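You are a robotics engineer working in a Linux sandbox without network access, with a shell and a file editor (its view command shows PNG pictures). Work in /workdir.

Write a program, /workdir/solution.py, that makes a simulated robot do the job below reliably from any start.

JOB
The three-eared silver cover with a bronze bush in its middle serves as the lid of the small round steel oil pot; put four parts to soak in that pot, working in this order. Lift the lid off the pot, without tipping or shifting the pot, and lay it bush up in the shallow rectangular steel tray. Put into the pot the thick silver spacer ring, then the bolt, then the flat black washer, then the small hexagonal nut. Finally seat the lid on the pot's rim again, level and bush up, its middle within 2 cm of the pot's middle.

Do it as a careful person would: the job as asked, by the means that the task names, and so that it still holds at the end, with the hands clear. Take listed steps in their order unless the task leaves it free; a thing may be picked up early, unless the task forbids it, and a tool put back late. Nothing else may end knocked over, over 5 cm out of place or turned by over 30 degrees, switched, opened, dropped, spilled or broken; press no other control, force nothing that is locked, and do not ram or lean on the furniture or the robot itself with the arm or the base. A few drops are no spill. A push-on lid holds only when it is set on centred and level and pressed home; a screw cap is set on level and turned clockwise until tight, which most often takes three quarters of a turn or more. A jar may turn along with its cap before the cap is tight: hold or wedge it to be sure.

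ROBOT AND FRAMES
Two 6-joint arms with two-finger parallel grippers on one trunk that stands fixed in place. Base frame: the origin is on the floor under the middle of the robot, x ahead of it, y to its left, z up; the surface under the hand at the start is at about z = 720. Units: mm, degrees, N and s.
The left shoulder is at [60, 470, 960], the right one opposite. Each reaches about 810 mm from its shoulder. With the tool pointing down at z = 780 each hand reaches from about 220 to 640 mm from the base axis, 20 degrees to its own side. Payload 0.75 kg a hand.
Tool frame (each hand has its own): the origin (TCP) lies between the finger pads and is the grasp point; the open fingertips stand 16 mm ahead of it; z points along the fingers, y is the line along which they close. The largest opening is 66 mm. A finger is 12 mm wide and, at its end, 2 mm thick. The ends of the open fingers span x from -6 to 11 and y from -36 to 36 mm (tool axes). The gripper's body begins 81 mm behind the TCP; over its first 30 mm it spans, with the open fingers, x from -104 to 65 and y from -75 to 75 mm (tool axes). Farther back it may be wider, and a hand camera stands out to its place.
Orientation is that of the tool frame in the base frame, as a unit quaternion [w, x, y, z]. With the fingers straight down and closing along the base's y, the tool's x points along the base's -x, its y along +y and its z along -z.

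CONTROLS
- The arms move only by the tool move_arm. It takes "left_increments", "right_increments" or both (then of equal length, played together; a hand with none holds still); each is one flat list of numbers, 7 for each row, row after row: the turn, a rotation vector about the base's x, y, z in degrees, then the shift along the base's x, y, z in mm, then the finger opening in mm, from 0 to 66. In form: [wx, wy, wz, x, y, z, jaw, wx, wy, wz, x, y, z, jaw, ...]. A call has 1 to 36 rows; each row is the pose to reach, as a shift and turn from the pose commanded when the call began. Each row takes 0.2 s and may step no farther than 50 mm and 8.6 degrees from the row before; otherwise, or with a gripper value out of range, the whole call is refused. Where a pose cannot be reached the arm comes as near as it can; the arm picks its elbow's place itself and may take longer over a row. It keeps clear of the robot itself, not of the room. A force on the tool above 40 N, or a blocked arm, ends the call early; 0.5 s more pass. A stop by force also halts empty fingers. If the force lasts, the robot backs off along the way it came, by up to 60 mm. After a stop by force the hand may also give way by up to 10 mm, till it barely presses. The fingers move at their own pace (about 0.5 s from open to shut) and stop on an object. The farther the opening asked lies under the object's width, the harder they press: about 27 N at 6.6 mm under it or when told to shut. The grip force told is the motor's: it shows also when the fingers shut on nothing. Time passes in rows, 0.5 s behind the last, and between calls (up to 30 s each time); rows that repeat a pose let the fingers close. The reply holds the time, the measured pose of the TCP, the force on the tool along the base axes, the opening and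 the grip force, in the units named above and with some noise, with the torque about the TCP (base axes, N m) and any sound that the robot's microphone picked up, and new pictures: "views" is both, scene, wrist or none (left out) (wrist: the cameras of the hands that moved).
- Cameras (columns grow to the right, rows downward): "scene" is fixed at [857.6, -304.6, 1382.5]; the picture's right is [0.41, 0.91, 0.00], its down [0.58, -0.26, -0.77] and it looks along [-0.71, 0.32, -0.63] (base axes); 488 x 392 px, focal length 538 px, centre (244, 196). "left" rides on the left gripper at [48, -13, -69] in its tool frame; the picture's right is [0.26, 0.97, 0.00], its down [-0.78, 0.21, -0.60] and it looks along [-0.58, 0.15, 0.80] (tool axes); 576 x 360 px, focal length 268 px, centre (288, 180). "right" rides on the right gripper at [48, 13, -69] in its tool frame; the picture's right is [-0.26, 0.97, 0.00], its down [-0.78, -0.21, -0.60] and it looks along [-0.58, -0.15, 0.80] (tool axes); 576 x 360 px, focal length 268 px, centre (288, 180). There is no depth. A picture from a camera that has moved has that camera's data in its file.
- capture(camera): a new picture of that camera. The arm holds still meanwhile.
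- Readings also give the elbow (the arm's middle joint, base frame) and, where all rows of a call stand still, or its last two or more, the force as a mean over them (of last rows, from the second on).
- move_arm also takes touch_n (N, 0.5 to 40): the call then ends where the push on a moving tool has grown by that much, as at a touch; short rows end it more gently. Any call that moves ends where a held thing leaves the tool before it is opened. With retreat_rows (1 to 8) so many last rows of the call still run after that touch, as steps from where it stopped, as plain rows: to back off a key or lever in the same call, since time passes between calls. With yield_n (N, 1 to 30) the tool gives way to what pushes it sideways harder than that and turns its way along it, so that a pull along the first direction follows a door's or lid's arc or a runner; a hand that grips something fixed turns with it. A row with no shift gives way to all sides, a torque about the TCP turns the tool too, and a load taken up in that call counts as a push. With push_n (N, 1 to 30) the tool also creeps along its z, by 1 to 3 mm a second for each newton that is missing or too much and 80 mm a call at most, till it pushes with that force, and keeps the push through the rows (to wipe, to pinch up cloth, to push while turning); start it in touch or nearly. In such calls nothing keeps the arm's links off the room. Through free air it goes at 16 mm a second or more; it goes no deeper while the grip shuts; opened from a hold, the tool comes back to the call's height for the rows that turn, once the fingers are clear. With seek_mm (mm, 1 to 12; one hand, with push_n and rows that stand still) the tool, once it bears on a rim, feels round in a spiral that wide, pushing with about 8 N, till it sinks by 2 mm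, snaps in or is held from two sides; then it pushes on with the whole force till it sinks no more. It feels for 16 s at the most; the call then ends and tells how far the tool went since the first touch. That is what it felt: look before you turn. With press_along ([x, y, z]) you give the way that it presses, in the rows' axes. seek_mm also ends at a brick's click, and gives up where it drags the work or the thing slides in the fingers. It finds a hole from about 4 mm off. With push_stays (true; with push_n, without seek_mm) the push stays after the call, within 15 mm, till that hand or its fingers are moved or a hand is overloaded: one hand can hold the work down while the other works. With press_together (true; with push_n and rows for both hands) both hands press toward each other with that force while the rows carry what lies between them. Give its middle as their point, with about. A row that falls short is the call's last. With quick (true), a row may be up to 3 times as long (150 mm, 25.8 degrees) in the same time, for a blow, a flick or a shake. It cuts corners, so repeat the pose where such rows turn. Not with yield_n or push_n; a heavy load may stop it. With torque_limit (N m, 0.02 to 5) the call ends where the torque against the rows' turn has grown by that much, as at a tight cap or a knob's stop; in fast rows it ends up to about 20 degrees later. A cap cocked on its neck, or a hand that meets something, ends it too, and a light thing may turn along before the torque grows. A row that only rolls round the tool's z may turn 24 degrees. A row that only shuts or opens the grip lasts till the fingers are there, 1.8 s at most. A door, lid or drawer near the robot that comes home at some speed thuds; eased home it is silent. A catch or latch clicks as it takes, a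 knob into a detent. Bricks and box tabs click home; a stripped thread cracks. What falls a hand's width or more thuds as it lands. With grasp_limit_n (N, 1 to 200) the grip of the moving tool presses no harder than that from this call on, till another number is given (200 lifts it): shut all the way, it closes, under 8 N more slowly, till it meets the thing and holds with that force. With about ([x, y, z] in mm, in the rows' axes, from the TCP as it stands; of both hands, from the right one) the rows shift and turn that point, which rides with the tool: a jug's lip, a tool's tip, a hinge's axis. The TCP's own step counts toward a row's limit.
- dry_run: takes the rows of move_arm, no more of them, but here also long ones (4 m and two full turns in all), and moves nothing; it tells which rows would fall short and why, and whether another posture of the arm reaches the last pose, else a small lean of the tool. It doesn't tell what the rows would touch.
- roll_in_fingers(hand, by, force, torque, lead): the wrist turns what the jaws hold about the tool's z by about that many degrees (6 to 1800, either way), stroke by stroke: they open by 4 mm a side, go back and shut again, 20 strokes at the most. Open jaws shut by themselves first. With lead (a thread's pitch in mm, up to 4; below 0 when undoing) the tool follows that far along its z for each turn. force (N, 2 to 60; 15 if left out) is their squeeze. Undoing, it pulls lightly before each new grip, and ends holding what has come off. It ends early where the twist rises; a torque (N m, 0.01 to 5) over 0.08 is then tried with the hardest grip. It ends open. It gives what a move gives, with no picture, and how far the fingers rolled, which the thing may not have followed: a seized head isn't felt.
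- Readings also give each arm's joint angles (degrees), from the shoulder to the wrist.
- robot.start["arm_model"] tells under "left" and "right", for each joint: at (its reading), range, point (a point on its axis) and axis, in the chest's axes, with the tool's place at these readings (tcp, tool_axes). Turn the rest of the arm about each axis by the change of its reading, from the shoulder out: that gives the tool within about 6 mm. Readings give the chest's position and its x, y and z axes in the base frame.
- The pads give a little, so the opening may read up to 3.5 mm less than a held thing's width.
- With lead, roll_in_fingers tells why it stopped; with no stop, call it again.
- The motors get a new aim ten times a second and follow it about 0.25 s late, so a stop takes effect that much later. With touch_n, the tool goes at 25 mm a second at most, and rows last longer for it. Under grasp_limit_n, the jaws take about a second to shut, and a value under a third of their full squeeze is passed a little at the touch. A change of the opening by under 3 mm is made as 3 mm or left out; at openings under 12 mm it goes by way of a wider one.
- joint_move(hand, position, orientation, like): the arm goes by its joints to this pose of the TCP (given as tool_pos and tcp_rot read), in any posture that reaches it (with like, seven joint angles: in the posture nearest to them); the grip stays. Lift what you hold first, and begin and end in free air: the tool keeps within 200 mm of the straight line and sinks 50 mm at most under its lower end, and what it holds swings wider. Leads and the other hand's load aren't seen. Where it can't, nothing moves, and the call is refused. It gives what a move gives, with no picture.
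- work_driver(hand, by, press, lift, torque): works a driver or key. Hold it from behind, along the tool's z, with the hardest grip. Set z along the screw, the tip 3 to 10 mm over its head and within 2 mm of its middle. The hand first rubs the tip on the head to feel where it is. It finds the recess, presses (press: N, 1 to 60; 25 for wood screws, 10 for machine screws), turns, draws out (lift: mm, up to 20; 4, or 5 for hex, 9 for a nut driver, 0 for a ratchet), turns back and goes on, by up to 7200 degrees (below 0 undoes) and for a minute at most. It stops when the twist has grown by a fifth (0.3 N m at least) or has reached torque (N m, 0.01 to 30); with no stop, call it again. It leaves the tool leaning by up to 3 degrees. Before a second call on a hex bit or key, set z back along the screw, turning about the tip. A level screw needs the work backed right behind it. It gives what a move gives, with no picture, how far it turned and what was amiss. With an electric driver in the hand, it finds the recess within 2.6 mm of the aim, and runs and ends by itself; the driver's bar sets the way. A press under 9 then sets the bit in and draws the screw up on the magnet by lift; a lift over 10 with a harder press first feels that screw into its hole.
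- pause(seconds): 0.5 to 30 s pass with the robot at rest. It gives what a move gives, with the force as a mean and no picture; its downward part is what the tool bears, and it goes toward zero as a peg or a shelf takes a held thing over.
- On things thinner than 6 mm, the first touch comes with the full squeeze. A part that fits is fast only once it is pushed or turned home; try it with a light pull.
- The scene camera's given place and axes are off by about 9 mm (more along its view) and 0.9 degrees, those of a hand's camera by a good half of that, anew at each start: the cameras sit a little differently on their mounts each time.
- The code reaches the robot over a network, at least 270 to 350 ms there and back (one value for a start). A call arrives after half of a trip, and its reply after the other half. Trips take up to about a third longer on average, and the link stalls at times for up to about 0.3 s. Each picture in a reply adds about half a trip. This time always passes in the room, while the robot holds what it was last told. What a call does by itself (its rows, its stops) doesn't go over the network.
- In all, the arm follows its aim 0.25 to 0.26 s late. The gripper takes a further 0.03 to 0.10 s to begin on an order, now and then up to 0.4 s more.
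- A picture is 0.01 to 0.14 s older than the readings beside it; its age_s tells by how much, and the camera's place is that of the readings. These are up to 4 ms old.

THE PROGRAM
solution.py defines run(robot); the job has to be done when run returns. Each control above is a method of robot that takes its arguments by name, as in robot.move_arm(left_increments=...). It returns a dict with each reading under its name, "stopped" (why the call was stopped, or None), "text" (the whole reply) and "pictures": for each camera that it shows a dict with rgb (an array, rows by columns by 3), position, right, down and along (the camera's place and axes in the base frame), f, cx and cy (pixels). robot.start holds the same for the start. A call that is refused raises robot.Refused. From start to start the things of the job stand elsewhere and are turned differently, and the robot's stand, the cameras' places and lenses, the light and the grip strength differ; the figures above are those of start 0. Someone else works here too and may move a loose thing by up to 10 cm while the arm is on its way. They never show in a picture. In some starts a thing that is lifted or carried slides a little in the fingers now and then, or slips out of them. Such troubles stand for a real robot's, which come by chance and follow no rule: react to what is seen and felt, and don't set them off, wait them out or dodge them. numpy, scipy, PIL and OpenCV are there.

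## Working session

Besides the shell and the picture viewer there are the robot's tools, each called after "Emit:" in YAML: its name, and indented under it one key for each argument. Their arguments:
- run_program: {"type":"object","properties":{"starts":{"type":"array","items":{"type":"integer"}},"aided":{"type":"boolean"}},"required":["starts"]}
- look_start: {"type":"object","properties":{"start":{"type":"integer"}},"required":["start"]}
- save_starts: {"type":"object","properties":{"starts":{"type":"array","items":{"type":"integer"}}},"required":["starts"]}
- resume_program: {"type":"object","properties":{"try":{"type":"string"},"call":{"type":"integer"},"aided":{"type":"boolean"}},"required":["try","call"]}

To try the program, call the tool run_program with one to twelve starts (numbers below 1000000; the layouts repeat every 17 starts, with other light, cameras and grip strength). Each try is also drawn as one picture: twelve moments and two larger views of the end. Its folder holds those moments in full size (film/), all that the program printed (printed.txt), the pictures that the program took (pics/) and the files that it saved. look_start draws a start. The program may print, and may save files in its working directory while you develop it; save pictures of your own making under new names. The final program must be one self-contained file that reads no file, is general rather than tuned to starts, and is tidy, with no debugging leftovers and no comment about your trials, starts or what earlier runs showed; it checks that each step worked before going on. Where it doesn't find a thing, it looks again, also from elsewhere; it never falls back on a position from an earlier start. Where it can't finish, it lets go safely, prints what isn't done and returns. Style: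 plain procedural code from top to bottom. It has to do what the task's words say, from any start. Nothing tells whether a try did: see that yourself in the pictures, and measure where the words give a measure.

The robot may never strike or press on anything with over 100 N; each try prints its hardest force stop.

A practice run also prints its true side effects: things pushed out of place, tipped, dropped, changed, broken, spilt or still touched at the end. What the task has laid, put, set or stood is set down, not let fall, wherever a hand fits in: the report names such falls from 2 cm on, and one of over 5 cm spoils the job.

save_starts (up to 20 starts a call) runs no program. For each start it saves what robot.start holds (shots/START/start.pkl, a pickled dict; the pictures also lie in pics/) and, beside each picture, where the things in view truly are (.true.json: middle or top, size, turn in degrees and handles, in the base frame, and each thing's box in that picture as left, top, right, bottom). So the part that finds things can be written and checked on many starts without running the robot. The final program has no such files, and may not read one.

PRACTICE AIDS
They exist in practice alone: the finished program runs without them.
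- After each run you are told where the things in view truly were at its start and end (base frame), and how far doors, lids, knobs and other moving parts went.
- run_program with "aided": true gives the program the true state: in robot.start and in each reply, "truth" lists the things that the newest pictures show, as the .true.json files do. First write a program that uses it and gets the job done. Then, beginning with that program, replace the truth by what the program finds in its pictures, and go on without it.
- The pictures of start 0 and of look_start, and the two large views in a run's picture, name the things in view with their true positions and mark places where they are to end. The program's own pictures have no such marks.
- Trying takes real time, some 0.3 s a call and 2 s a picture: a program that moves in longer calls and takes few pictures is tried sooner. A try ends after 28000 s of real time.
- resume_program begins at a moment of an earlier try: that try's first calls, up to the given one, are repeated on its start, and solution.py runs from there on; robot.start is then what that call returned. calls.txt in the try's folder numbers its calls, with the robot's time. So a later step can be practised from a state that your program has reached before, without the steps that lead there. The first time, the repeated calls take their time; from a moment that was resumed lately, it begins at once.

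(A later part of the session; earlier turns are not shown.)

Emit:
run_program:
  starts: [120,121,122,123,124,125,126,127,128,129]

```text
start 120: the program ran to its end; ended at 613 s after 272 calls; force stops 0; side effects: none; picture: runs/022_start120/film.png
truly, at the start (base frame, mm): bearing end cover middle [402.0, 0.0, 780.0], turned -90.0 degrees; steel drip tray top [328.0, 231.0, 723.0], turned -79.0 degrees; steel spacer middle [365.0, -167.0, 728.0], turned -29.0 degrees; assembly oil pot middle [402.0, 0.0, 745.0], turned -90.0 degrees; bolt middle [472.0, -226.0, 729.0], turned 64.0 degrees; black steel washer middle [251.0, -107.0, 721.0], turned 11.0 degrees; nut middle [270.0, -3.0, 724.0], turned 90.0 degrees; bronze bush middle [402.0, 0.0, 791.0], slid to 0.0 (shut 0.0, open 11.0); steel drip tray middle [328.0, 231.0, 732.0], turned -79.0 degrees; red air valve middle [596.0, 120.0, 794.0], turned to 90.0 degrees (shut 0.0, open 90.0); black clamp lever middle [580.0, -21.0, 794.0], turned to 0.0 degrees (shut 0.0, open 90.0); gauge power key middle [628.0, -380.0, 855.0], slid to -0.0 (shut 0.0, open 2.0); taper roller bearing middle [512.0, 320.0, 735.0], turned 0.0 degrees; gauge plunger middle [640.0, -380.0, 801.0], slid to -0.0 (shut 0.0, open 37.0); bearing outer ring middle [607.0, 318.0, 732.0], turned -90.0 degrees
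truly, at the end (base frame, mm): bearing end cover middle [402.0, 1.0, 780.0], turned -89.0 degrees; steel drip tray top [328.0, 231.0, 723.0], turned -79.0 degrees; assembly oil pot middle [402.0, 0.0, 745.0], turned -90.0 degrees; steel drip tray middle [328.0, 231.0, 732.0], turned -79.0 degrees; taper roller bearing middle [512.0, 320.0, 735.0], turned 0.0 degrees; gauge power key middle [628.0, -380.0, 855.0], slid to -0.0 (shut 0.0, open 2.0); gauge lifting lever middle [645.0, -424.0, 858.0], turned to -0.0 degrees (shut 0.0, open 60.0); gauge plunger middle [640.0, -380.0, 801.0], slid to -0.0 (shut 0.0, open 37.0); blue parts tray middle [562.0, 440.0, 729.0], turned -90.0 degrees; red air valve middle [596.0, 120.0, 794.0], turned to 90.0 degrees (shut 0.0, open 90.0); bronze bush middle [402.0, 1.0, 791.0], slid to 0.0 (shut 0.0, open 11.0); black clamp lever middle [580.0, -21.0, 794.0], turned to 0.0 degrees (shut 0.0, open 90.0)
truly, parts that move: bronze bush slides from 0 (shut) to 11 (open) mm: 0 at the start, 0 to 0 on the way, 0 at the end; red air valve turns from 0 (shut) to 90 (open) degrees: 90 at the start, 90 to 90 on the way, 90 at the end; black clamp lever turns from 0 (shut) to 90 (open) degrees: 0 at the start, 0 to 0 on the way, 0 at the end; gauge power key slides from 0 (shut) to 2 (open) mm: -0 at the start, -0 to -0 on the way, -0 at the end; gauge plunger slides from 0 (shut) to 37 (open) mm: -0 at the start, -0 to -0 on the way, -0 at the end; bolts drawer slides from 0 (shut) to 360 (open) mm: 0 at the start, 0 to 0 on the way, 0 at the end; plugs drawer slides from 0 (shut) to 360 (open) mm: 0 at the start, 0 to 0 on the way, 0 at the end; gauge lifting lever turns from 0 (shut) to 60 (open) degrees: -0 at the start, -0 to -0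 on the way, -0 at the end
The four parts are in the pot and the lid is back on it.

start 121: the program ran to its end; ended at 567 s after 258 calls; force stops 0; side effects: none; picture: runs/022_start121/film.png
truly, at the start (base frame, mm): bearing end cover middle [347.0, 0.0, 780.0], turned -90.0 degrees; steel drip tray top [287.0, 180.0, 723.0], turned -90.0 degrees; steel spacer middle [464.0, -62.0, 728.0], turned 50.0 degrees; assembly oil pot middle [347.0, 0.0, 745.0], turned -90.0 degrees; bolt middle [394.0, -272.0, 729.0], turned -15.0 degrees; black steel washer middle [261.0, 1.0, 721.0], turned -18.0 degrees; nut middle [303.0, -68.0, 724.0], turned -39.0 degrees; gauge power key middle [578.0, -380.0, 855.0], slid to -0.0 (shut 0.0, open 2.0); gauge lifting lever middle [595.0, -424.0, 858.0], turned to -0.0 degrees (shut 0.0, open 60.0); gauge plunger middle [590.0, -380.0, 801.0], slid to -0.0 (shut 0.0, open 37.0); bronze bush middle [347.0, 0.0, 791.0], slid to 0.0 (shut 0.0, open 11.0); black clamp lever middle [530.0, -21.0, 794.0], turned to 0.0 degrees (shut 0.0, open 90.0); steel drip tray middle [287.0, 180.0, 732.0], turned -90.0 degrees; red air valve middle [546.0, 120.0, 794.0], turned to 90.0 degrees (shut 0.0, open 90.0); taper roller bearing middle [457.0, 320.0, 735.0], turned 0.0 degrees
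truly, at the end (base frame, mm): bearing end cover middle [350.0, -1.0, 780.0], turned -89.0 degrees; steel drip tray top [287.0, 180.0, 723.0], turned -90.0 degrees; assembly oil pot middle [347.0, 2.0, 745.0], turned -89.0 degrees; gauge power key middle [578.0, -380.0, 855.0], slid to -0.0 (shut 0.0, open 2.0); taper roller bearing middle [457.0, 320.0, 735.0], turned 0.0 degrees; steel drip tray middle [287.0, 180.0, 732.0], turned -90.0 degrees; gauge lifting lever middle [595.0, -424.0, 858.0], turned to -0.0 degrees (shut 0.0, open 60.0); gauge plunger middle [590.0, -380.0, 801.0], slid to -0.0 (shut 0.0, open 37.0); blue parts tray middle [507.0, 440.0, 729.0], turned -90.0 degrees; red air valve middle [546.0, 120.0, 794.0], turned to 90.0 degrees (shut 0.0, open 90.0); bronze bush middle [350.0, -1.0, 791.0], slid to 0.0 (shut 0.0, open 11.0); black clamp lever middle [530.0, -21.0, 794.0], turned to 0.0 degrees (shut 0.0, open 90.0)
truly, parts that move: gauge power key slides from 0 (shut) to 2 (open) mm: -0 at the start, -0 to -0 on the way, -0 at the end; gauge lifting lever turns from 0 (shut) to 60 (open) degrees: -0 at the start, -0 to -0 on the way, -0 at the end; gauge plunger slides from 0 (shut) to 37 (open) mm: -0 at the start, -0 to -0 on the way, -0 at the end; bronze bush slides from 0 (shut) to 11 (open) mm: 0 at the start, 0 to 0 on the way, 0 at the end; black clamp lever turns from 0 (shut) to 90 (open) degrees: 0 at the start, 0 to 0 on the way, 0 at the end; red air valve turns from 0 (shut) to 90 (open) degrees: 90 at the start, 90 to 90 on the way, 90 at the end; bolts drawer slides from 0 (shut) to 360 (open) mm: 0 at the start, 0 to 0 on the way, 0 at the end
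The four parts are in the pot and the lid is back on it.

start 122: the program ran to its end; ended at 545 s after 255 calls; force stops 0; side effects: none; picture: runs/022_start122/film.png
truly, at the start (base frame, mm): bearing end cover middle [400.0, -36.0, 780.0], turned -90.0 degrees; steel drip tray top [318.0, 213.0, 723.0], turned -111.0 degrees; steel spacer middle [402.0, -171.0, 728.0], turned 169.0 degrees; assembly oil pot middle [400.0, -36.0, 745.0], turned -90.0 degrees; bolt middle [398.0, -274.0, 729.0], turned -95.0 degrees; black steel washer middle [322.0, -136.0, 721.0], turned -79.0 degrees; nut middle [282.0, 3.0, 724.0], turned 22.0 degrees; bronze bush middle [400.0, -36.0, 791.0], slid to 0.0 (shut 0.0, open 11.0); black clamp lever middle [530.0, -21.0, 794.0], turned to 0.0 degrees (shut 0.0, open 90.0); red air valve middle [546.0, 120.0, 794.0], turned to 90.0 degrees (shut 0.0, open 90.0); steel drip tray middle [318.0, 213.0, 732.0], turned -111.0 degrees; taper roller bearing middle [510.0, 284.0, 735.0], turned 0.0 degrees; gauge power key middle [578.0, -380.0, 855.0], slid to -0.0 (shut 0.0, open 2.0); bearing outer ring middle [605.0, 282.0, 732.0], turned -90.0 degrees; taper roller bearing middle [510.0, 364.0, 735.0], turned -30.0 degrees; gauge lifting lever middle [595.0, -424.0, 858.0], turned to -0.0 degrees (shut 0.0, open 60.0)
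truly, at the end (base frame, mm): bearing end cover middle [402.0, -40.0, 780.0], turned -106.0 degrees; steel drip tray top [318.0, 213.0, 723.0], turned -111.0 degrees; assembly oil pot middle [401.0, -36.0, 745.0], turned -89.0 degrees; bolt middle [404.0, -33.0, 747.0], turned -90.0 degrees; steel drip tray middle [318.0, 213.0, 732.0], turned -111.0 degrees; gauge power key middle [578.0, -380.0, 855.0], slid to -0.0 (shut 0.0, open 2.0); gauge lifting lever middle [595.0, -424.0, 858.0], turned to -0.0 degrees (shut 0.0, open 60.0); taper roller bearing middle [510.0, 364.0, 735.0], turned -30.0 degrees; taper roller bearing middle [510.0, 284.0, 735.0], turned 0.0 degrees; gauge plunger middle [590.0, -380.0, 801.0], slid to -0.0 (shut 0.0, open 37.0); taper roller bearing middle [510.0, 444.0, 735.0], turned -60.0 degrees; bronze bush middle [402.0, -40.0, 791.0], slid to 0.0 (shut 0.0, open 11.0); red air valve middle [546.0, 120.0, 794.0], turned to 90.0 degrees (shut 0.0, open 90.0); blue parts tray middle [560.0, 404.0, 729.0], turned -90.0 degrees; taper roller bearing middle [510.0, 524.0, 735.0], turned -90.0 degrees; bearing outer ring middle [605.0, 362.0, 732.0], turned -90.0 degrees
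truly, parts that move: bronze bush slides from 0 (shut) to 11 (open) mm: 0 at the start, 0 to 0 on the way, 0 at the end; black clamp lever turns from 0 (shut) to 90 (open) degrees: 0 at the start, 0 to 0 on the way, 0 at the end; red air valve turns from 0 (shut) to 90 (open) degrees: 90 at the start, 90 to 90 on the way, 90 at the end; gauge power key slides from 0 (shut) to 2 (open) mm: -0 at the start, -0 to -0 on the way, -0 at the end; gauge lifting lever turns from 0 (shut) to 60 (open) degrees: -0 at the start, -0 to -0 on the way, -0 at the end; gauge plunger slides from 0 (shut) to 37 (open) mm: -0 at the start, -0 to -0 on the way, -0 at the end; bolts drawer slides from 0 (shut) to 360 (open) mm: 0 at the start, 0 to 0 on the way, 0 at the end; plugs drawer slides from 0 (shut) to 360 (open) mm: 0 at the start, 0 to 0 on the way, 0 at the end
The four parts are in the pot and the lid is back on it.

start 123: the program ran to its end; ended at 584 s after 254 calls; force stops 0; side effects: none; picture: runs/022_start123/film.png
truly, at the start (base frame, mm): bearing end cover middle [400.0, -86.0, 780.0], turned -90.0 degrees; steel drip tray top [288.0, 150.0, 723.0], turned -55.0 degrees; steel spacer middle [369.0, -196.0, 728.0], turned 71.0 degrees; assembly oil pot middle [400.0, -86.0, 745.0], turned -90.0 degrees; bolt middle [249.0, -168.0, 729.0], turned -143.0 degrees; black steel washer middle [326.0, -128.0, 721.0], turned 158.0 degrees; nut middle [313.0, -186.0, 724.0], turned -35.0 degrees; bronze bush middle [400.0, -86.0, 791.0], slid to 0.0 (shut 0.0, open 11.0); steel drip tray middle [288.0, 150.0, 732.0], turned -55.0 degrees; red air valve middle [546.0, 70.0, 794.0], turned to 90.0 degrees (shut 0.0, open 90.0); black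 clamp lever middle [530.0, -71.0, 794.0], turned to 0.0 degrees (shut 0.0, open 90.0); gauge power key middle [578.0, -430.0, 855.0], slid to -0.0 (shut 0.0, open 2.0); taper roller bearing middle [510.0, 234.0, 735.0], turned 0.0 degrees; gauge plunger middle [590.0, -430.0, 801.0], slid to -0.0 (shut 0.0, open 37.0); bearing outer ring middle [605.0, 232.0, 732.0], turned -90.0 degrees; bearing outer ring middle [605.0, 312.0, 732.0], turned -90.0 degrees
truly, at the end (base frame, mm): bearing end cover middle [401.0, -88.0, 780.0], turned -90.0 degrees; steel drip tray top [288.0, 150.0, 723.0], turned -55.0 degrees; assembly oil pot middle [401.0, -86.0, 745.0], turned -90.0 degrees; black steel washer middle [404.0, -85.0, 751.0], turned -168.0 degrees; nut middle [403.0, -88.0, 756.0], turned -29.0 degrees; gauge power key middle [578.0, -430.0, 855.0], slid to -0.0 (shut 0.0, open 2.0); bronze bush middle [401.0, -88.0, 791.0], slid to 0.0 (shut 0.0, open 11.0); steel drip tray middle [288.0, 150.0, 732.0], turned -55.0 degrees; taper roller bearing middle [510.0, 234.0, 735.0], turned 0.0 degrees; gauge lifting lever middle [595.0, -474.0, 858.0], turned to -0.0 degrees (shut 0.0, open 60.0); gauge plunger middle [590.0, -430.0, 801.0], slid to -0.0 (shut 0.0, open 37.0); blue parts tray middle [560.0, 354.0, 729.0], turned -90.0 degrees; black clamp lever middle [530.0, -71.0, 794.0], turned to 0.0 degrees (shut 0.0, open 90.0); red air valve middle [546.0, 70.0, 794.0], turned to 90.0 degrees (shut 0.0, open 90.0)
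truly, parts that move: bronze bush slides from 0 (shut) to 11 (open) mm: 0 at the start, 0 to 0 on the way, 0 at the end; red air valve turns from 0 (shut) to 90 (open) degrees: 90 at the start, 90 to 90 on the way, 90 at the end; black clamp lever turns from 0 (shut) to 90 (open) degrees: 0 at the start, 0 to 0 on the way, 0 at the end; gauge power key slides from 0 (shut) to 2 (open) mm: -0 at the start, -0 to -0 on the way, -0 at the end; gauge plunger slides from 0 (shut) to 37 (open) mm: -0 at the start, -0 to -0 on the way, -0 at the end; bolts drawer slides from 0 (shut) to 360 (open) mm: 0 at the start, 0 to 0 on the way, 0 at the end; plugs drawer slides from 0 (shut) to 360 (open) mm: 0 at the start, 0 to 0 on the way, 0 at the end; gauge lifting lever turns from 0 (shut) to 60 (open) degrees: -0 at the start, -0 to -0 on the way, -0 at the end
The four parts are in the pot and the lid is back on it.

start 124: the program ran to its end; ended at 551 s after 256 calls; force stops 0; side effects: none; picture: runs/022_start124/film.png
truly, at the start (base frame, mm): bearing end cover middle [400.0, -50.0, 780.0], turned -90.0 degrees; steel drip tray top [413.0, 115.0, 723.0], turned 90.0 degrees; steel spacer middle [337.0, -269.0, 728.0], turned -81.0 degrees; assembly oil pot middle [400.0, -50.0, 745.0], turned -90.0 degrees; bolt middle [269.0, -332.0, 729.0], turned 179.0 degrees; black steel washer middle [256.0, -268.0, 721.0], turned -46.0 degrees; nut middle [309.0, -67.0, 724.0], turned -131.0 degrees; gauge power key middle [628.0, -430.0, 855.0], slid to -0.0 (shut 0.0, open 2.0); gauge lifting lever middle [645.0, -474.0, 858.0], turned to -0.0 degrees (shut 0.0, open 60.0); gauge plunger middle [640.0, -430.0, 801.0], slid to -0.0 (shut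 0.0, open 37.0); bronze bush middle [400.0, -50.0, 791.0], slid to 0.0 (shut 0.0, open 11.0); steel drip tray middle [413.0, 115.0, 732.0], turned 90.0 degrees; black clamp lever middle [580.0, -71.0, 794.0], turned to 0.0 degrees (shut 0.0, open 90.0); red air valve middle [596.0, 70.0, 794.0], turned to 90.0 degrees (shut 0.0, open 90.0)
truly, at the end (base frame, mm): bearing end cover middle [402.0, -51.0, 780.0], turned -84.0 degrees; steel drip tray top [413.0, 115.0, 723.0], turned 90.0 degrees; assembly oil pot middle [400.0, -49.0, 745.0], turned -90.0 degrees; bolt middle [405.0, -46.0, 747.0], turned -161.0 degrees; taper roller bearing middle [510.0, 350.0, 735.0], turned -30.0 degrees; taper roller bearing middle [510.0, 270.0, 735.0], turned 0.0 degrees; taper roller bearing middle [510.0, 430.0, 735.0], turned -60.0 degrees; gauge power key middle [628.0, -430.0, 855.0], slid to -0.0 (shut 0.0, open 2.0); bronze bush middle [402.0, -51.0, 791.0], slid to 0.0 (shut 0.0, open 11.0); steel drip tray middle [413.0, 115.0, 732.0], turned 90.0 degrees; blue parts tray middle [560.0, 390.0, 729.0], turned -90.0 degrees; taper roller bearing middle [510.0, 510.0, 735.0], turned -90.0 degrees; gauge lifting lever middle [645.0, -474.0, 858.0], turned to -0.0 degrees (shut 0.0, open 60.0); bearing outer ring middle [605.0, 348.0, 732.0], turned -90.0 degrees; gauge plunger middle [640.0, -430.0, 801.0], slid to -0.0 (shut 0.0, open 37.0); bearing outer ring middle [605.0, 268.0, 732.0], turned -90.0 degrees
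truly, parts that move: gauge power key slides from 0 (shut) to 2 (open) mm: -0 at the start, -0 to -0 on the way, -0 at the end; gauge lifting lever turns from 0 (shut) to 60 (open) degrees: -0 at the start, -0 to -0 on the way, -0 at the end; gauge plunger slides from 0 (shut) to 37 (open) mm: -0 at the start, -0 to -0 on the way, -0 at the end; bronze bush slides from 0 (shut) to 11 (open) mm: 0 at the start, 0 to 0 on the way, 0 at the end; black clamp lever turns from 0 (shut) to 90 (open) degrees: 0 at the start, 0 to 0 on the way, 0 at the end; red air valve turns from 0 (shut) to 90 (open) degrees: 90 at the start, 90 to 90 on the way, 90 at the end; bolts drawer slides from 0 (shut) to 360 (open) mm: 0 at the start, 0 to 0 on the way, 0 at the end; plugs drawer slides from 0 (shut) to 360 (open) mm: 0 at the start, 0 to 0 on the way, 0 at the end
The four parts are in the pot and the lid is back on it.

start 125: the program ran to its end; ended at 619 s after 276 calls; force stops 0; side effects: none; picture: runs/022_start125/film.png
truly, at the start (base frame, mm): bearing end cover middle [400.0, -25.0, 780.0], turned -90.0 degrees; steel drip tray top [312.0, 297.0, 723.0], turned -155.0 degrees; steel spacer middle [338.0, -146.0, 728.0], turned -140.0 degrees; assembly oil pot middle [400.0, -25.0, 745.0], turned -90.0 degrees; bolt middle [381.0, -338.0, 729.0], turned 72.0 degrees; black steel washer middle [268.0, -85.0, 721.0], turned 139.0 degrees; nut middle [356.0, 40.0, 724.0], turned 79.0 degrees; bronze bush middle [400.0, -25.0, 791.0], slid to 0.0 (shut 0.0, open 11.0); black clamp lever middle [530.0, -21.0, 794.0], turned to 0.0 degrees (shut 0.0, open 90.0); gauge power key middle [578.0, -380.0, 855.0], slid to -0.0 (shut 0.0,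 open 2.0); gauge plunger middle [590.0, -380.0, 801.0], slid to -0.0 (shut 0.0, open 37.0); gauge lifting lever middle [595.0, -424.0, 858.0], turned to -0.0 degrees (shut 0.0, open 60.0); red air valve middle [546.0, 120.0, 794.0], turned to 90.0 degrees (shut 0.0, open 90.0); steel drip tray middle [312.0, 297.0, 732.0], turned -155.0 degrees
truly, at the end (base frame, mm): bearing end cover middle [403.0, -24.0, 780.0], turned -90.0 degrees; steel drip tray top [312.0, 297.0, 723.0], turned -155.0 degrees; assembly oil pot middle [401.0, -25.0, 745.0], turned -90.0 degrees; bolt middle [399.0, -22.0, 748.0], turned 78.0 degrees; steel drip tray middle [312.0, 297.0, 732.0], turned -155.0 degrees; gauge power key middle [578.0, -380.0, 855.0], slid to -0.0 (shut 0.0, open 2.0); gauge lifting lever middle [595.0, -424.0, 858.0], turned to -0.0 degrees (shut 0.0, open 60.0); taper roller bearing middle [510.0, 295.0, 735.0], turned 0.0 degrees; taper roller bearing middle [510.0, 375.0, 735.0], turned -30.0 degrees; gauge plunger middle [590.0, -380.0, 801.0], slid to -0.0 (shut 0.0, open 37.0); red air valve middle [546.0, 120.0, 794.0], turned to 90.0 degrees (shut 0.0, open 90.0); blue parts tray middle [560.0, 415.0, 729.0], turned -90.0 degrees; bronze bush middle [403.0, -24.0, 791.0], slid to 0.0 (shut 0.0, open 11.0); bearing outer ring middle [605.0, 293.0, 732.0], turned -90.0 degrees; black clamp lever middle [530.0, -21.0, 794.0], turned to 0.0 degrees (shut 0.0, open 90.0)
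truly, parts that move: bronze bush slides from 0 (shut) to 11 (open) mm: 0 at the start, 0 to 0 on the way, 0 at the end; black clamp lever turns from 0 (shut) to 90 (open) degrees: 0 at the start, 0 to 0 on the way, 0 at the end; gauge power key slides from 0 (shut) to 2 (open) mm: -0 at the start, -0 to -0 on the way, -0 at the end; gauge plunger slides from 0 (shut) to 37 (open) mm: -0 at the start, -0 to -0 on the way, -0 at the end; gauge lifting lever turns from 0 (shut) to 60 (open) degrees: -0 at the start, -0 to -0 on the way, -0 at the end; red air valve turns from 0 (shut) to 90 (open) degrees: 90 at the start, 90 to 90 on the way, 90 at the end; bolts drawer slides from 0 (shut) to 360 (open) mm: 0 at the start, 0 to 0 on the way, 0 at the end; plugs drawer slides from 0 (shut) to 360 (open) mm: 0 at the start, 0 to 0 on the way, 0 at the end
The four parts are in the pot and the lid is back on it.

start 126: the program ran to its end; ended at 454 s after 228 calls; force stops 0; side effects: none; picture: runs/022_start126/film.png
truly, at the start (base frame, mm): bearing end cover middle [328.0, 0.0, 780.0], turned -90.0 degrees; steel drip tray top [261.0, 190.0, 723.0], turned 3.0 degrees; steel spacer middle [402.0, -217.0, 728.0], turned -142.0 degrees; assembly oil pot middle [328.0, 0.0, 745.0], turned -90.0 degrees; bolt middle [233.0, -226.0, 729.0], turned -119.0 degrees; black steel washer middle [290.0, -188.0, 721.0], turned -60.0 degrees; nut middle [266.0, -97.0, 724.0], turned 9.0 degrees; bronze bush middle [328.0, 0.0, 791.0], slid to 0.0 (shut 0.0, open 11.0); red air valve middle [546.0, 120.0, 794.0], turned to 90.0 degrees (shut 0.0, open 90.0); black clamp lever middle [530.0, -21.0, 794.0], turned to 0.0 degrees (shut 0.0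, open 90.0); steel drip tray middle [261.0, 190.0, 732.0], turned 3.0 degrees; gauge power key middle [578.0, -380.0, 855.0], slid to -0.0 (shut 0.0, open 2.0); gauge lifting lever middle [595.0, -424.0, 858.0], turned to -0.0 degrees (shut 0.0, open 60.0); gauge plunger middle [590.0, -380.0, 801.0], slid to -0.0 (shut 0.0, open 37.0); taper roller bearing middle [438.0, 320.0, 735.0], turned 0.0 degrees; bearing outer ring middle [533.0, 318.0, 732.0], turned -90.0 degrees
truly, at the end (base frame, mm): bearing end cover middle [266.0, 189.0, 734.0], turned -89.0 degrees; steel drip tray top [261.0, 190.0, 723.0], turned 3.0 degrees; assembly oil pot middle [329.0, 0.0, 745.0], turned -91.0 degrees; bolt middle [201.0, -236.0, 728.0], turned -95.0 degrees; black steel washer middle [290.0, -188.0, 721.0], turned -60.0 degrees; nut middle [266.0, -97.0, 724.0], turned 9.0 degrees; bronze bush middle [266.0, 189.0, 745.0], slid to 0.0 (shut 0.0, open 11.0); taper roller bearing middle [438.0, 400.0, 735.0], turned -30.0 degrees; gauge power key middle [578.0, -380.0, 855.0], slid to -0.0 (shut 0.0, open 2.0); steel drip tray middle [261.0, 190.0, 732.0], turned 3.0 degrees; gauge lifting lever middle [595.0, -424.0, 858.0], turned to -0.0 degrees (shut 0.0, open 60.0); taper roller bearing middle [438.0, 480.0, 735.0], turned -60.0 degrees; gauge plunger middle [590.0, -380.0, 801.0], slid to -0.0 (shut 0.0, open 37.0); blue parts tray middle [488.0, 440.0, 729.0], turned -90.0 degrees; bearing outer ring middle [533.0, 318.0, 732.0], turned -90.0 degrees; bearing outer ring middle [533.0, 398.0, 732.0], turned -90.0 degrees
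truly, parts that move: bronze bush slides from 0 (shut) to 11 (open) mm: 0 at the start, 0 to 0 on the way, 0 at the end; red air valve turns from 0 (shut) to 90 (open) degrees: 90 at the start, 90 to 90 on the way, 90 at the end; black clamp lever turns from 0 (shut) to 90 (open) degrees: 0 at the start, 0 to 0 on the way, 0 at the end; gauge power key slides from 0 (shut) to 2 (open) mm: -0 at the start, -0 to -0 on the way, -0 at the end; gauge lifting lever turns from 0 (shut) to 60 (open) degrees: -0 at the start, -0 to -0 on the way, -0 at the end; gauge plunger slides from 0 (shut) to 37 (open) mm: -0 at the start, -0 to -0 on the way, -0 at the end; bolts drawer slides from 0 (shut) to 360 (open) mm: 0 at the start, 0 to 0 on the way, 0 at the end; plugs drawer slides from 0 (shut) to 360 (open) mm: 0 at the start, 0 to 0 on the way, 0 at the end
Stopped: the bolt is out of reach. Not done: put the bolt into the pot; put the washer into the pot; put the nut into the pot; seat the lid.

start 127: the program ran to its end; ended at 552 s after 254 calls; force stops 0; side effects: none; picture: runs/022_start127/film.png
truly, at the start (base frame, mm): bearing end cover middle [334.0, 50.0, 780.0], turned -90.0 degrees; steel drip tray top [274.0, 230.0, 723.0], turned -90.0 degrees; steel spacer middle [315.0, -75.0, 728.0], turned -29.0 degrees; assembly oil pot middle [334.0, 50.0, 745.0], turned -90.0 degrees; bolt middle [365.0, -169.0, 729.0], turned 144.0 degrees; black steel washer middle [267.0, 45.0, 721.0], turned -82.0 degrees; nut middle [256.0, 112.0, 724.0], turned -119.0 degrees; bronze bush middle [334.0, 50.0, 791.0], slid to 0.0 (shut 0.0, open 11.0); steel drip tray middle [274.0, 230.0, 732.0], turned -90.0 degrees; red air valve middle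 [546.0, 170.0, 794.0], turned to 90.0 degrees (shut 0.0, open 90.0); black clamp lever middle [530.0, 29.0, 794.0], turned to 0.0 degrees (shut 0.0, open 90.0); taper roller bearing middle [444.0, 370.0, 735.0], turned 0.0 degrees
truly, at the end (base frame, mm): bearing end cover middle [338.0, 51.0, 780.0], turned -90.0 degrees; steel drip tray top [274.0, 230.0, 723.0], turned -90.0 degrees; assembly oil pot middle [334.0, 50.0, 745.0], turned -90.0 degrees; gauge power key middle [578.0, -330.0, 855.0], slid to -0.0 (shut 0.0, open 2.0); steel drip tray middle [274.0, 230.0, 732.0], turned -90.0 degrees; taper roller bearing middle [444.0, 370.0, 735.0], turned 0.0 degrees; gauge lifting lever middle [595.0, -374.0, 858.0], turned to -0.0 degrees (shut 0.0, open 60.0); taper roller bearing middle [444.0, 450.0, 735.0], turned -30.0 degrees; gauge plunger middle [590.0, -330.0, 801.0], slid to -0.0 (shut 0.0, open 37.0); red air valve middle [546.0, 170.0, 794.0], turned to 90.0 degrees (shut 0.0, open 90.0); bronze bush middle [338.0, 51.0, 791.0], slid to 0.0 (shut 0.0, open 11.0); bearing outer ring middle [539.0, 368.0, 732.0], turned -90.0 degrees; taper roller bearing middle [444.0, 530.0, 735.0], turned -60.0 degrees; blue parts tray middle [494.0, 490.0, 729.0], turned -90.0 degrees; bearing outer ring middle [539.0, 448.0, 732.0], turned -90.0 degrees; taper roller bearing middle [444.0, 610.0, 735.0], turned -90.0 degrees
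truly, parts that move: bronze bush slides from 0 (shut) to 11 (open) mm: 0 at the start, 0 to 0 on the way, 0 at the end; red air valve turns from 0 (shut) to 90 (open) degrees: 90 at the start, 90 to 90 on the way, 90 at the end; black clamp lever turns from 0 (shut) to 90 (open) degrees: 0 at the start, 0 to 0 on the way, 0 at the end; gauge power key slides from 0 (shut) to 2 (open) mm: -0 at the start, -0 to -0 on the way, -0 at the end; gauge plunger slides from 0 (shut) to 37 (open) mm: -0 at the start, -0 to -0 on the way, -0 at the end; gauge lifting lever turns from 0 (shut) to 60 (open) degrees: -0 at the start, -0 to -0 on the way, -0 at the end; bolts drawer slides from 0 (shut) to 360 (open) mm: 0 at the start, 0 to 0 on the way, 0 at the end
The four parts are in the pot and the lid is back on it.

start 128: the program ran to its end; ended at 546 s after 258 calls; force stops 0; side effects: none; picture: runs/022_start128/film.png
truly, at the start (base frame, mm): bearing end cover middle [400.0, -61.0, 780.0], turned -90.0 degrees; steel drip tray top [290.0, 119.0, 723.0], turned -109.0 degrees; steel spacer middle [353.0, -157.0, 728.0], turned 48.0 degrees; assembly oil pot middle [400.0, -61.0, 745.0], turned -90.0 degrees; bolt middle [379.0, -245.0, 729.0], turned 67.0 degrees; black steel washer middle [280.0, -286.0, 721.0], turned 22.0 degrees; nut middle [275.0, -97.0, 724.0], turned -141.0 degrees; bronze bush middle [400.0, -61.0, 791.0], slid to 0.0 (shut 0.0, open 11.0); black clamp lever middle [530.0, -21.0, 794.0], turned to 0.0 degrees (shut 0.0, open 90.0); steel drip tray middle [290.0, 119.0, 732.0], turned -109.0 degrees; red air valve middle [546.0, 120.0, 794.0], turned to 90.0 degrees (shut 0.0, open 90.0); gauge power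 key middle [578.0, -380.0, 855.0], slid to -0.0 (shut 0.0, open 2.0); taper roller bearing middle [510.0, 259.0, 735.0], turned 0.0 degrees; gauge lifting lever middle [595.0, -424.0, 858.0], turned to -0.0 degrees (shut 0.0, open 60.0); gauge plunger middle [590.0, -380.0, 801.0], slid to -0.0 (shut 0.0, open 37.0); bearing outer ring middle [605.0, 257.0, 732.0], turned -90.0 degrees
truly, at the end (base frame, mm): bearing end cover middle [403.0, -56.0, 780.0], turned -94.0 degrees; steel drip tray top [290.0, 119.0, 723.0], turned -109.0 degrees; assembly oil pot middle [400.0, -61.0, 745.0], turned -90.0 degrees; bolt middle [401.0, -58.0, 747.0], turned 90.0 degrees; black steel washer middle [402.0, -60.0, 751.0], turned 57.0 degrees; nut middle [402.0, -60.0, 755.0], turned -150.0 degrees; gauge power key middle [578.0, -380.0, 855.0], slid to -0.0 (shut 0.0, open 2.0); gauge lifting lever middle [595.0, -424.0, 858.0], turned to -0.0 degrees (shut 0.0, open 60.0); taper roller bearing middle [510.0, 339.0, 735.0], turned -30.0 degrees; gauge plunger middle [590.0, -380.0, 801.0], slid to -0.0 (shut 0.0, open 37.0); taper roller bearing middle [510.0, 259.0, 735.0], turned 0.0 degrees; taper roller bearing middle [510.0, 419.0, 735.0], turned -60.0 degrees; steel drip tray middle [290.0, 119.0, 732.0], turned -109.0 degrees; bronze bush middle [403.0, -56.0, 791.0], slid to 0.0 (shut 0.0, open 11.0); taper roller bearing middle [510.0, 499.0, 735.0], turned -90.0 degrees; blue parts tray middle [560.0, 379.0, 729.0], turned -90.0 degrees
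truly, parts that move: bronze bush slides from 0 (shut) to 11 (open) mm: 0 at the start, 0 to 0 on the way, 0 at the end; black clamp lever turns from 0 (shut) to 90 (open) degrees: 0 at the start, 0 to 0 on the way, 0 at the end; red air valve turns from 0 (shut) to 90 (open) degrees: 90 at the start, 90 to 90 on the way, 90 at the end; gauge power key slides from 0 (shut) to 2 (open) mm: -0 at the start, -0 to -0 on the way, -0 at the end; gauge lifting lever turns from 0 (shut) to 60 (open) degrees: -0 at the start, -0 to -0 on the way, -0 at the end; gauge plunger slides from 0 (shut) to 37 (open) mm: -0 at the start, -0 to -0 on the way, -0 at the end; plugs drawer slides from 0 (shut) to 360 (open) mm: 0 at the start, 0 to 0 on the way, 0 at the end; bolts drawer slides from 0 (shut) to 360 (open) mm: 0 at the start, 0 to 0 on the way, 0 at the end
The four parts are in the pot and the lid is back on it.

start 129: the program ran to its end; ended at 591 s after 279 calls; force stops 0; side effects: none; picture: runs/022_start129/film.png
truly, at the start (base frame, mm): bearing end cover middle [490.0, 50.0, 780.0], turned -90.0 degrees; steel drip tray top [419.0, 252.0, 723.0], turned -88.0 degrees; steel spacer middle [357.0, -92.0, 728.0], turned 5.0 degrees; assembly oil pot middle [490.0, 50.0, 745.0], turned -90.0 degrees; bolt middle [412.0, -280.0, 729.0], turned 12.0 degrees; black steel washer middle [354.0, -2.0, 721.0], turned 162.0 degrees; nut middle [387.0, 76.0, 724.0], turned -100.0 degrees; bronze bush middle [490.0, 50.0, 791.0], slid to 0.0 (shut 0.0, open 11.0); steel drip tray middle [419.0, 252.0, 732.0], turned -88.0 degrees; black clamp lever middle [680.0, 29.0, 794.0], turned to 0.0 degrees (shut 0.0, open 90.0); red air valve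 middle [696.0, 170.0, 794.0], turned to 90.0 degrees (shut 0.0, open 90.0); taper roller bearing middle [600.0, 370.0, 735.0], turned 0.0 degrees; plugs drawer middle [486.0, 230.0, 597.0], slid to 0.0 (shut 0.0, open 360.0)
truly, at the end (base frame, mm): bearing end cover middle [494.0, 45.0, 780.0], turned -84.0 degrees; steel drip tray top [419.0, 252.0, 723.0], turned -88.0 degrees; assembly oil pot middle [490.0, 50.0, 745.0], turned -90.0 degrees; steel drip tray middle [419.0, 252.0, 732.0], turned -88.0 degrees; taper roller bearing middle [600.0, 370.0, 735.0], turned 0.0 degrees; bronze bush middle [494.0, 45.0, 791.0], slid to 0.0 (shut 0.0, open 11.0); gauge power key middle [728.0, -330.0, 855.0], slid to -0.0 (shut 0.0, open 2.0); bolts drawer middle [486.0, -270.0, 597.0], slid to 0.0 (shut 0.0, open 360.0); gauge lifting lever middle [745.0, -375.0, 858.0], turned to -0.0 degrees (shut 0.0, open 60.0); plugs drawer middle [486.0, 230.0, 597.0], slid to 0.0 (shut 0.0, open 360.0); red air valve middle [696.0, 170.0, 794.0], turned to 90.0 degrees (shut 0.0, open 90.0)
truly, parts that move: bronze bush slides from 0 (shut) to 11 (open) mm: 0 at the start, 0 to 0 on the way, 0 at the end; black clamp lever turns from 0 (shut) to 90 (open) degrees: 0 at the start, 0 to 0 on the way, 0 at the end; red air valve turns from 0 (shut) to 90 (open) degrees: 90 at the start, 90 to 90 on the way, 90 at the end; plugs drawer slides from 0 (shut) to 360 (open) mm: 0 at the start, 0 to 0 on the way, 0 at the end; bolts drawer slides from 0 (shut) to 360 (open) mm: 0 at the start, 0 to 0 on the way, 0 at the end; gauge power key slides from 0 (shut) to 2 (open) mm: -0 at the start, -0 to -0 on the way, -0 at the end; gauge lifting lever turns from 0 (shut) to 60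 (open) degrees: -0 at the start, -0 to -0 on the way, -0 at the end; gauge plunger slides from 0 (shut) to 37 (open) mm: -0 at the start, -0 to -0 on the way, -0 at the end
The four parts are in the pot and the lid is back on it.
```

```bash
cd /workdir; ls runs/022_start126 runs/022_start126/pics | head -20; cut -c1-220 runs/022_start126/calls.txt | sed -n '120,230p' | awk 'NR%1==0' | cut -c1-140 | head -120
```

```text
runs/022_start126:
calls.txt
film
film.png
pics
printed.txt
solution.py

runs/022_start126/pics:
000_left.json
000_left.png
000_right.json
000_right.png
000_scene.json
000_scene.png
005_right.json
005_right.png
008_right.json
008_right.png
010_right.json
120 280.7 s capture
121 283.3 s move_arm
122 283.6 s capture
123 285.8 s move_arm
124 287.2 s move_arm
125 288.6 s move_arm
126 289.7 s move_arm
127 291.3 s move_arm
128 293.1 s move_arm
129 296.0 s move_arm
130 298.1 s move_arm
131 299.1 s move_arm
132 300.7 s move_arm
133 303.5 s move_arm
134 308.0 s move_arm
135 308.3 s capture
136 311.7 s move_arm
137 312.0 s capture
138 315.6 s move_arm
139 315.9 s capture
140 320.1 s move_arm
141 320.4 s capture
142 326.8 s move_arm
143 327.1 s capture
144 335.6 s move_arm
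145 336.8 s move_arm
146 338.2 s move_arm
147 338.5 s capture
148 343.7 s move_arm
149 344.1 s capture
150 346.6 s move_arm
151 346.9 s capture
152 349.6 s move_arm
153 349.9 s capture
154 354.1 s move_arm
155 354.4 s capture
156 359.6 s move_arm
157 359.9 s capture
158 363.1 s move_arm
159 363.4 s capture
160 366.6 s move_arm
161 366.9 s capture
162 371.7 s move_arm
163 372.1 s capture
164 377.1 s move_arm
165 377.4 s capture
166 381.1 s move_arm
167 384.2 s move_arm
168 385.6 s move_arm
169 385.9 s capture
170 391.1 s move_arm
171 391.4 s capture
172 394.1 s move_arm
173 394.4 s capture
174 396.9 s move_arm
175 397.3 s capture
176 401.7 s move_arm
177 402.0 s capture
178 407.2 s move_arm
179 407.5 s capture
180 410.7 s move_arm
181 411.0 s capture
182 414.2 s move_arm
183 414.5 s capture
184 419.3 s move_arm
185 419.6 s capture
186 425.0 s move_arm
187 425.3 s capture
188 441.3 s move_arm
189 441.6 s dry_run
190 442.0 s dry_run
191 442.3 s dry_run
192 442.6 s dry_run
193 442.9 s dry_run
194 443.2 s dry_run
195 443.5 s dry_run
196 443.8 s dry_run
197 444.1 s dry_run
198 444.4 s dry_run
199 444.8 s dry_run
200 445.1 s dry_run
201 445.4 s dry_run
202 445.7 s dry_run
203 446.0 s dry_run
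204 446.3 s dry_run
205 446.6 s dry_run
206 446.9 s dry_run
207 447.2 s dry_run
208 447.5 s dry_run
209 447.8 s dry_run
210 448.2 s dry_run
211 448.5 s dry_run
212 448.8 s dry_run
213 449.1 s dry_run
214 449.4 s dry_run
215 449.7 s dry_run
216 450.1 s dry_run
217 450.4 s dry_run
218 450.7 s dry_run
219 451.0 s dry_run
220 451.3 s dry_run
221 451.6 s dry_run
222 451.9 s dry_run
223 452.2 s dry_run
224 452.6 s dry_run
225 452.9 s dry_run
226 453.2 s dry_run
227 453.5 s dry_run
228 453.8 s dry_run
```

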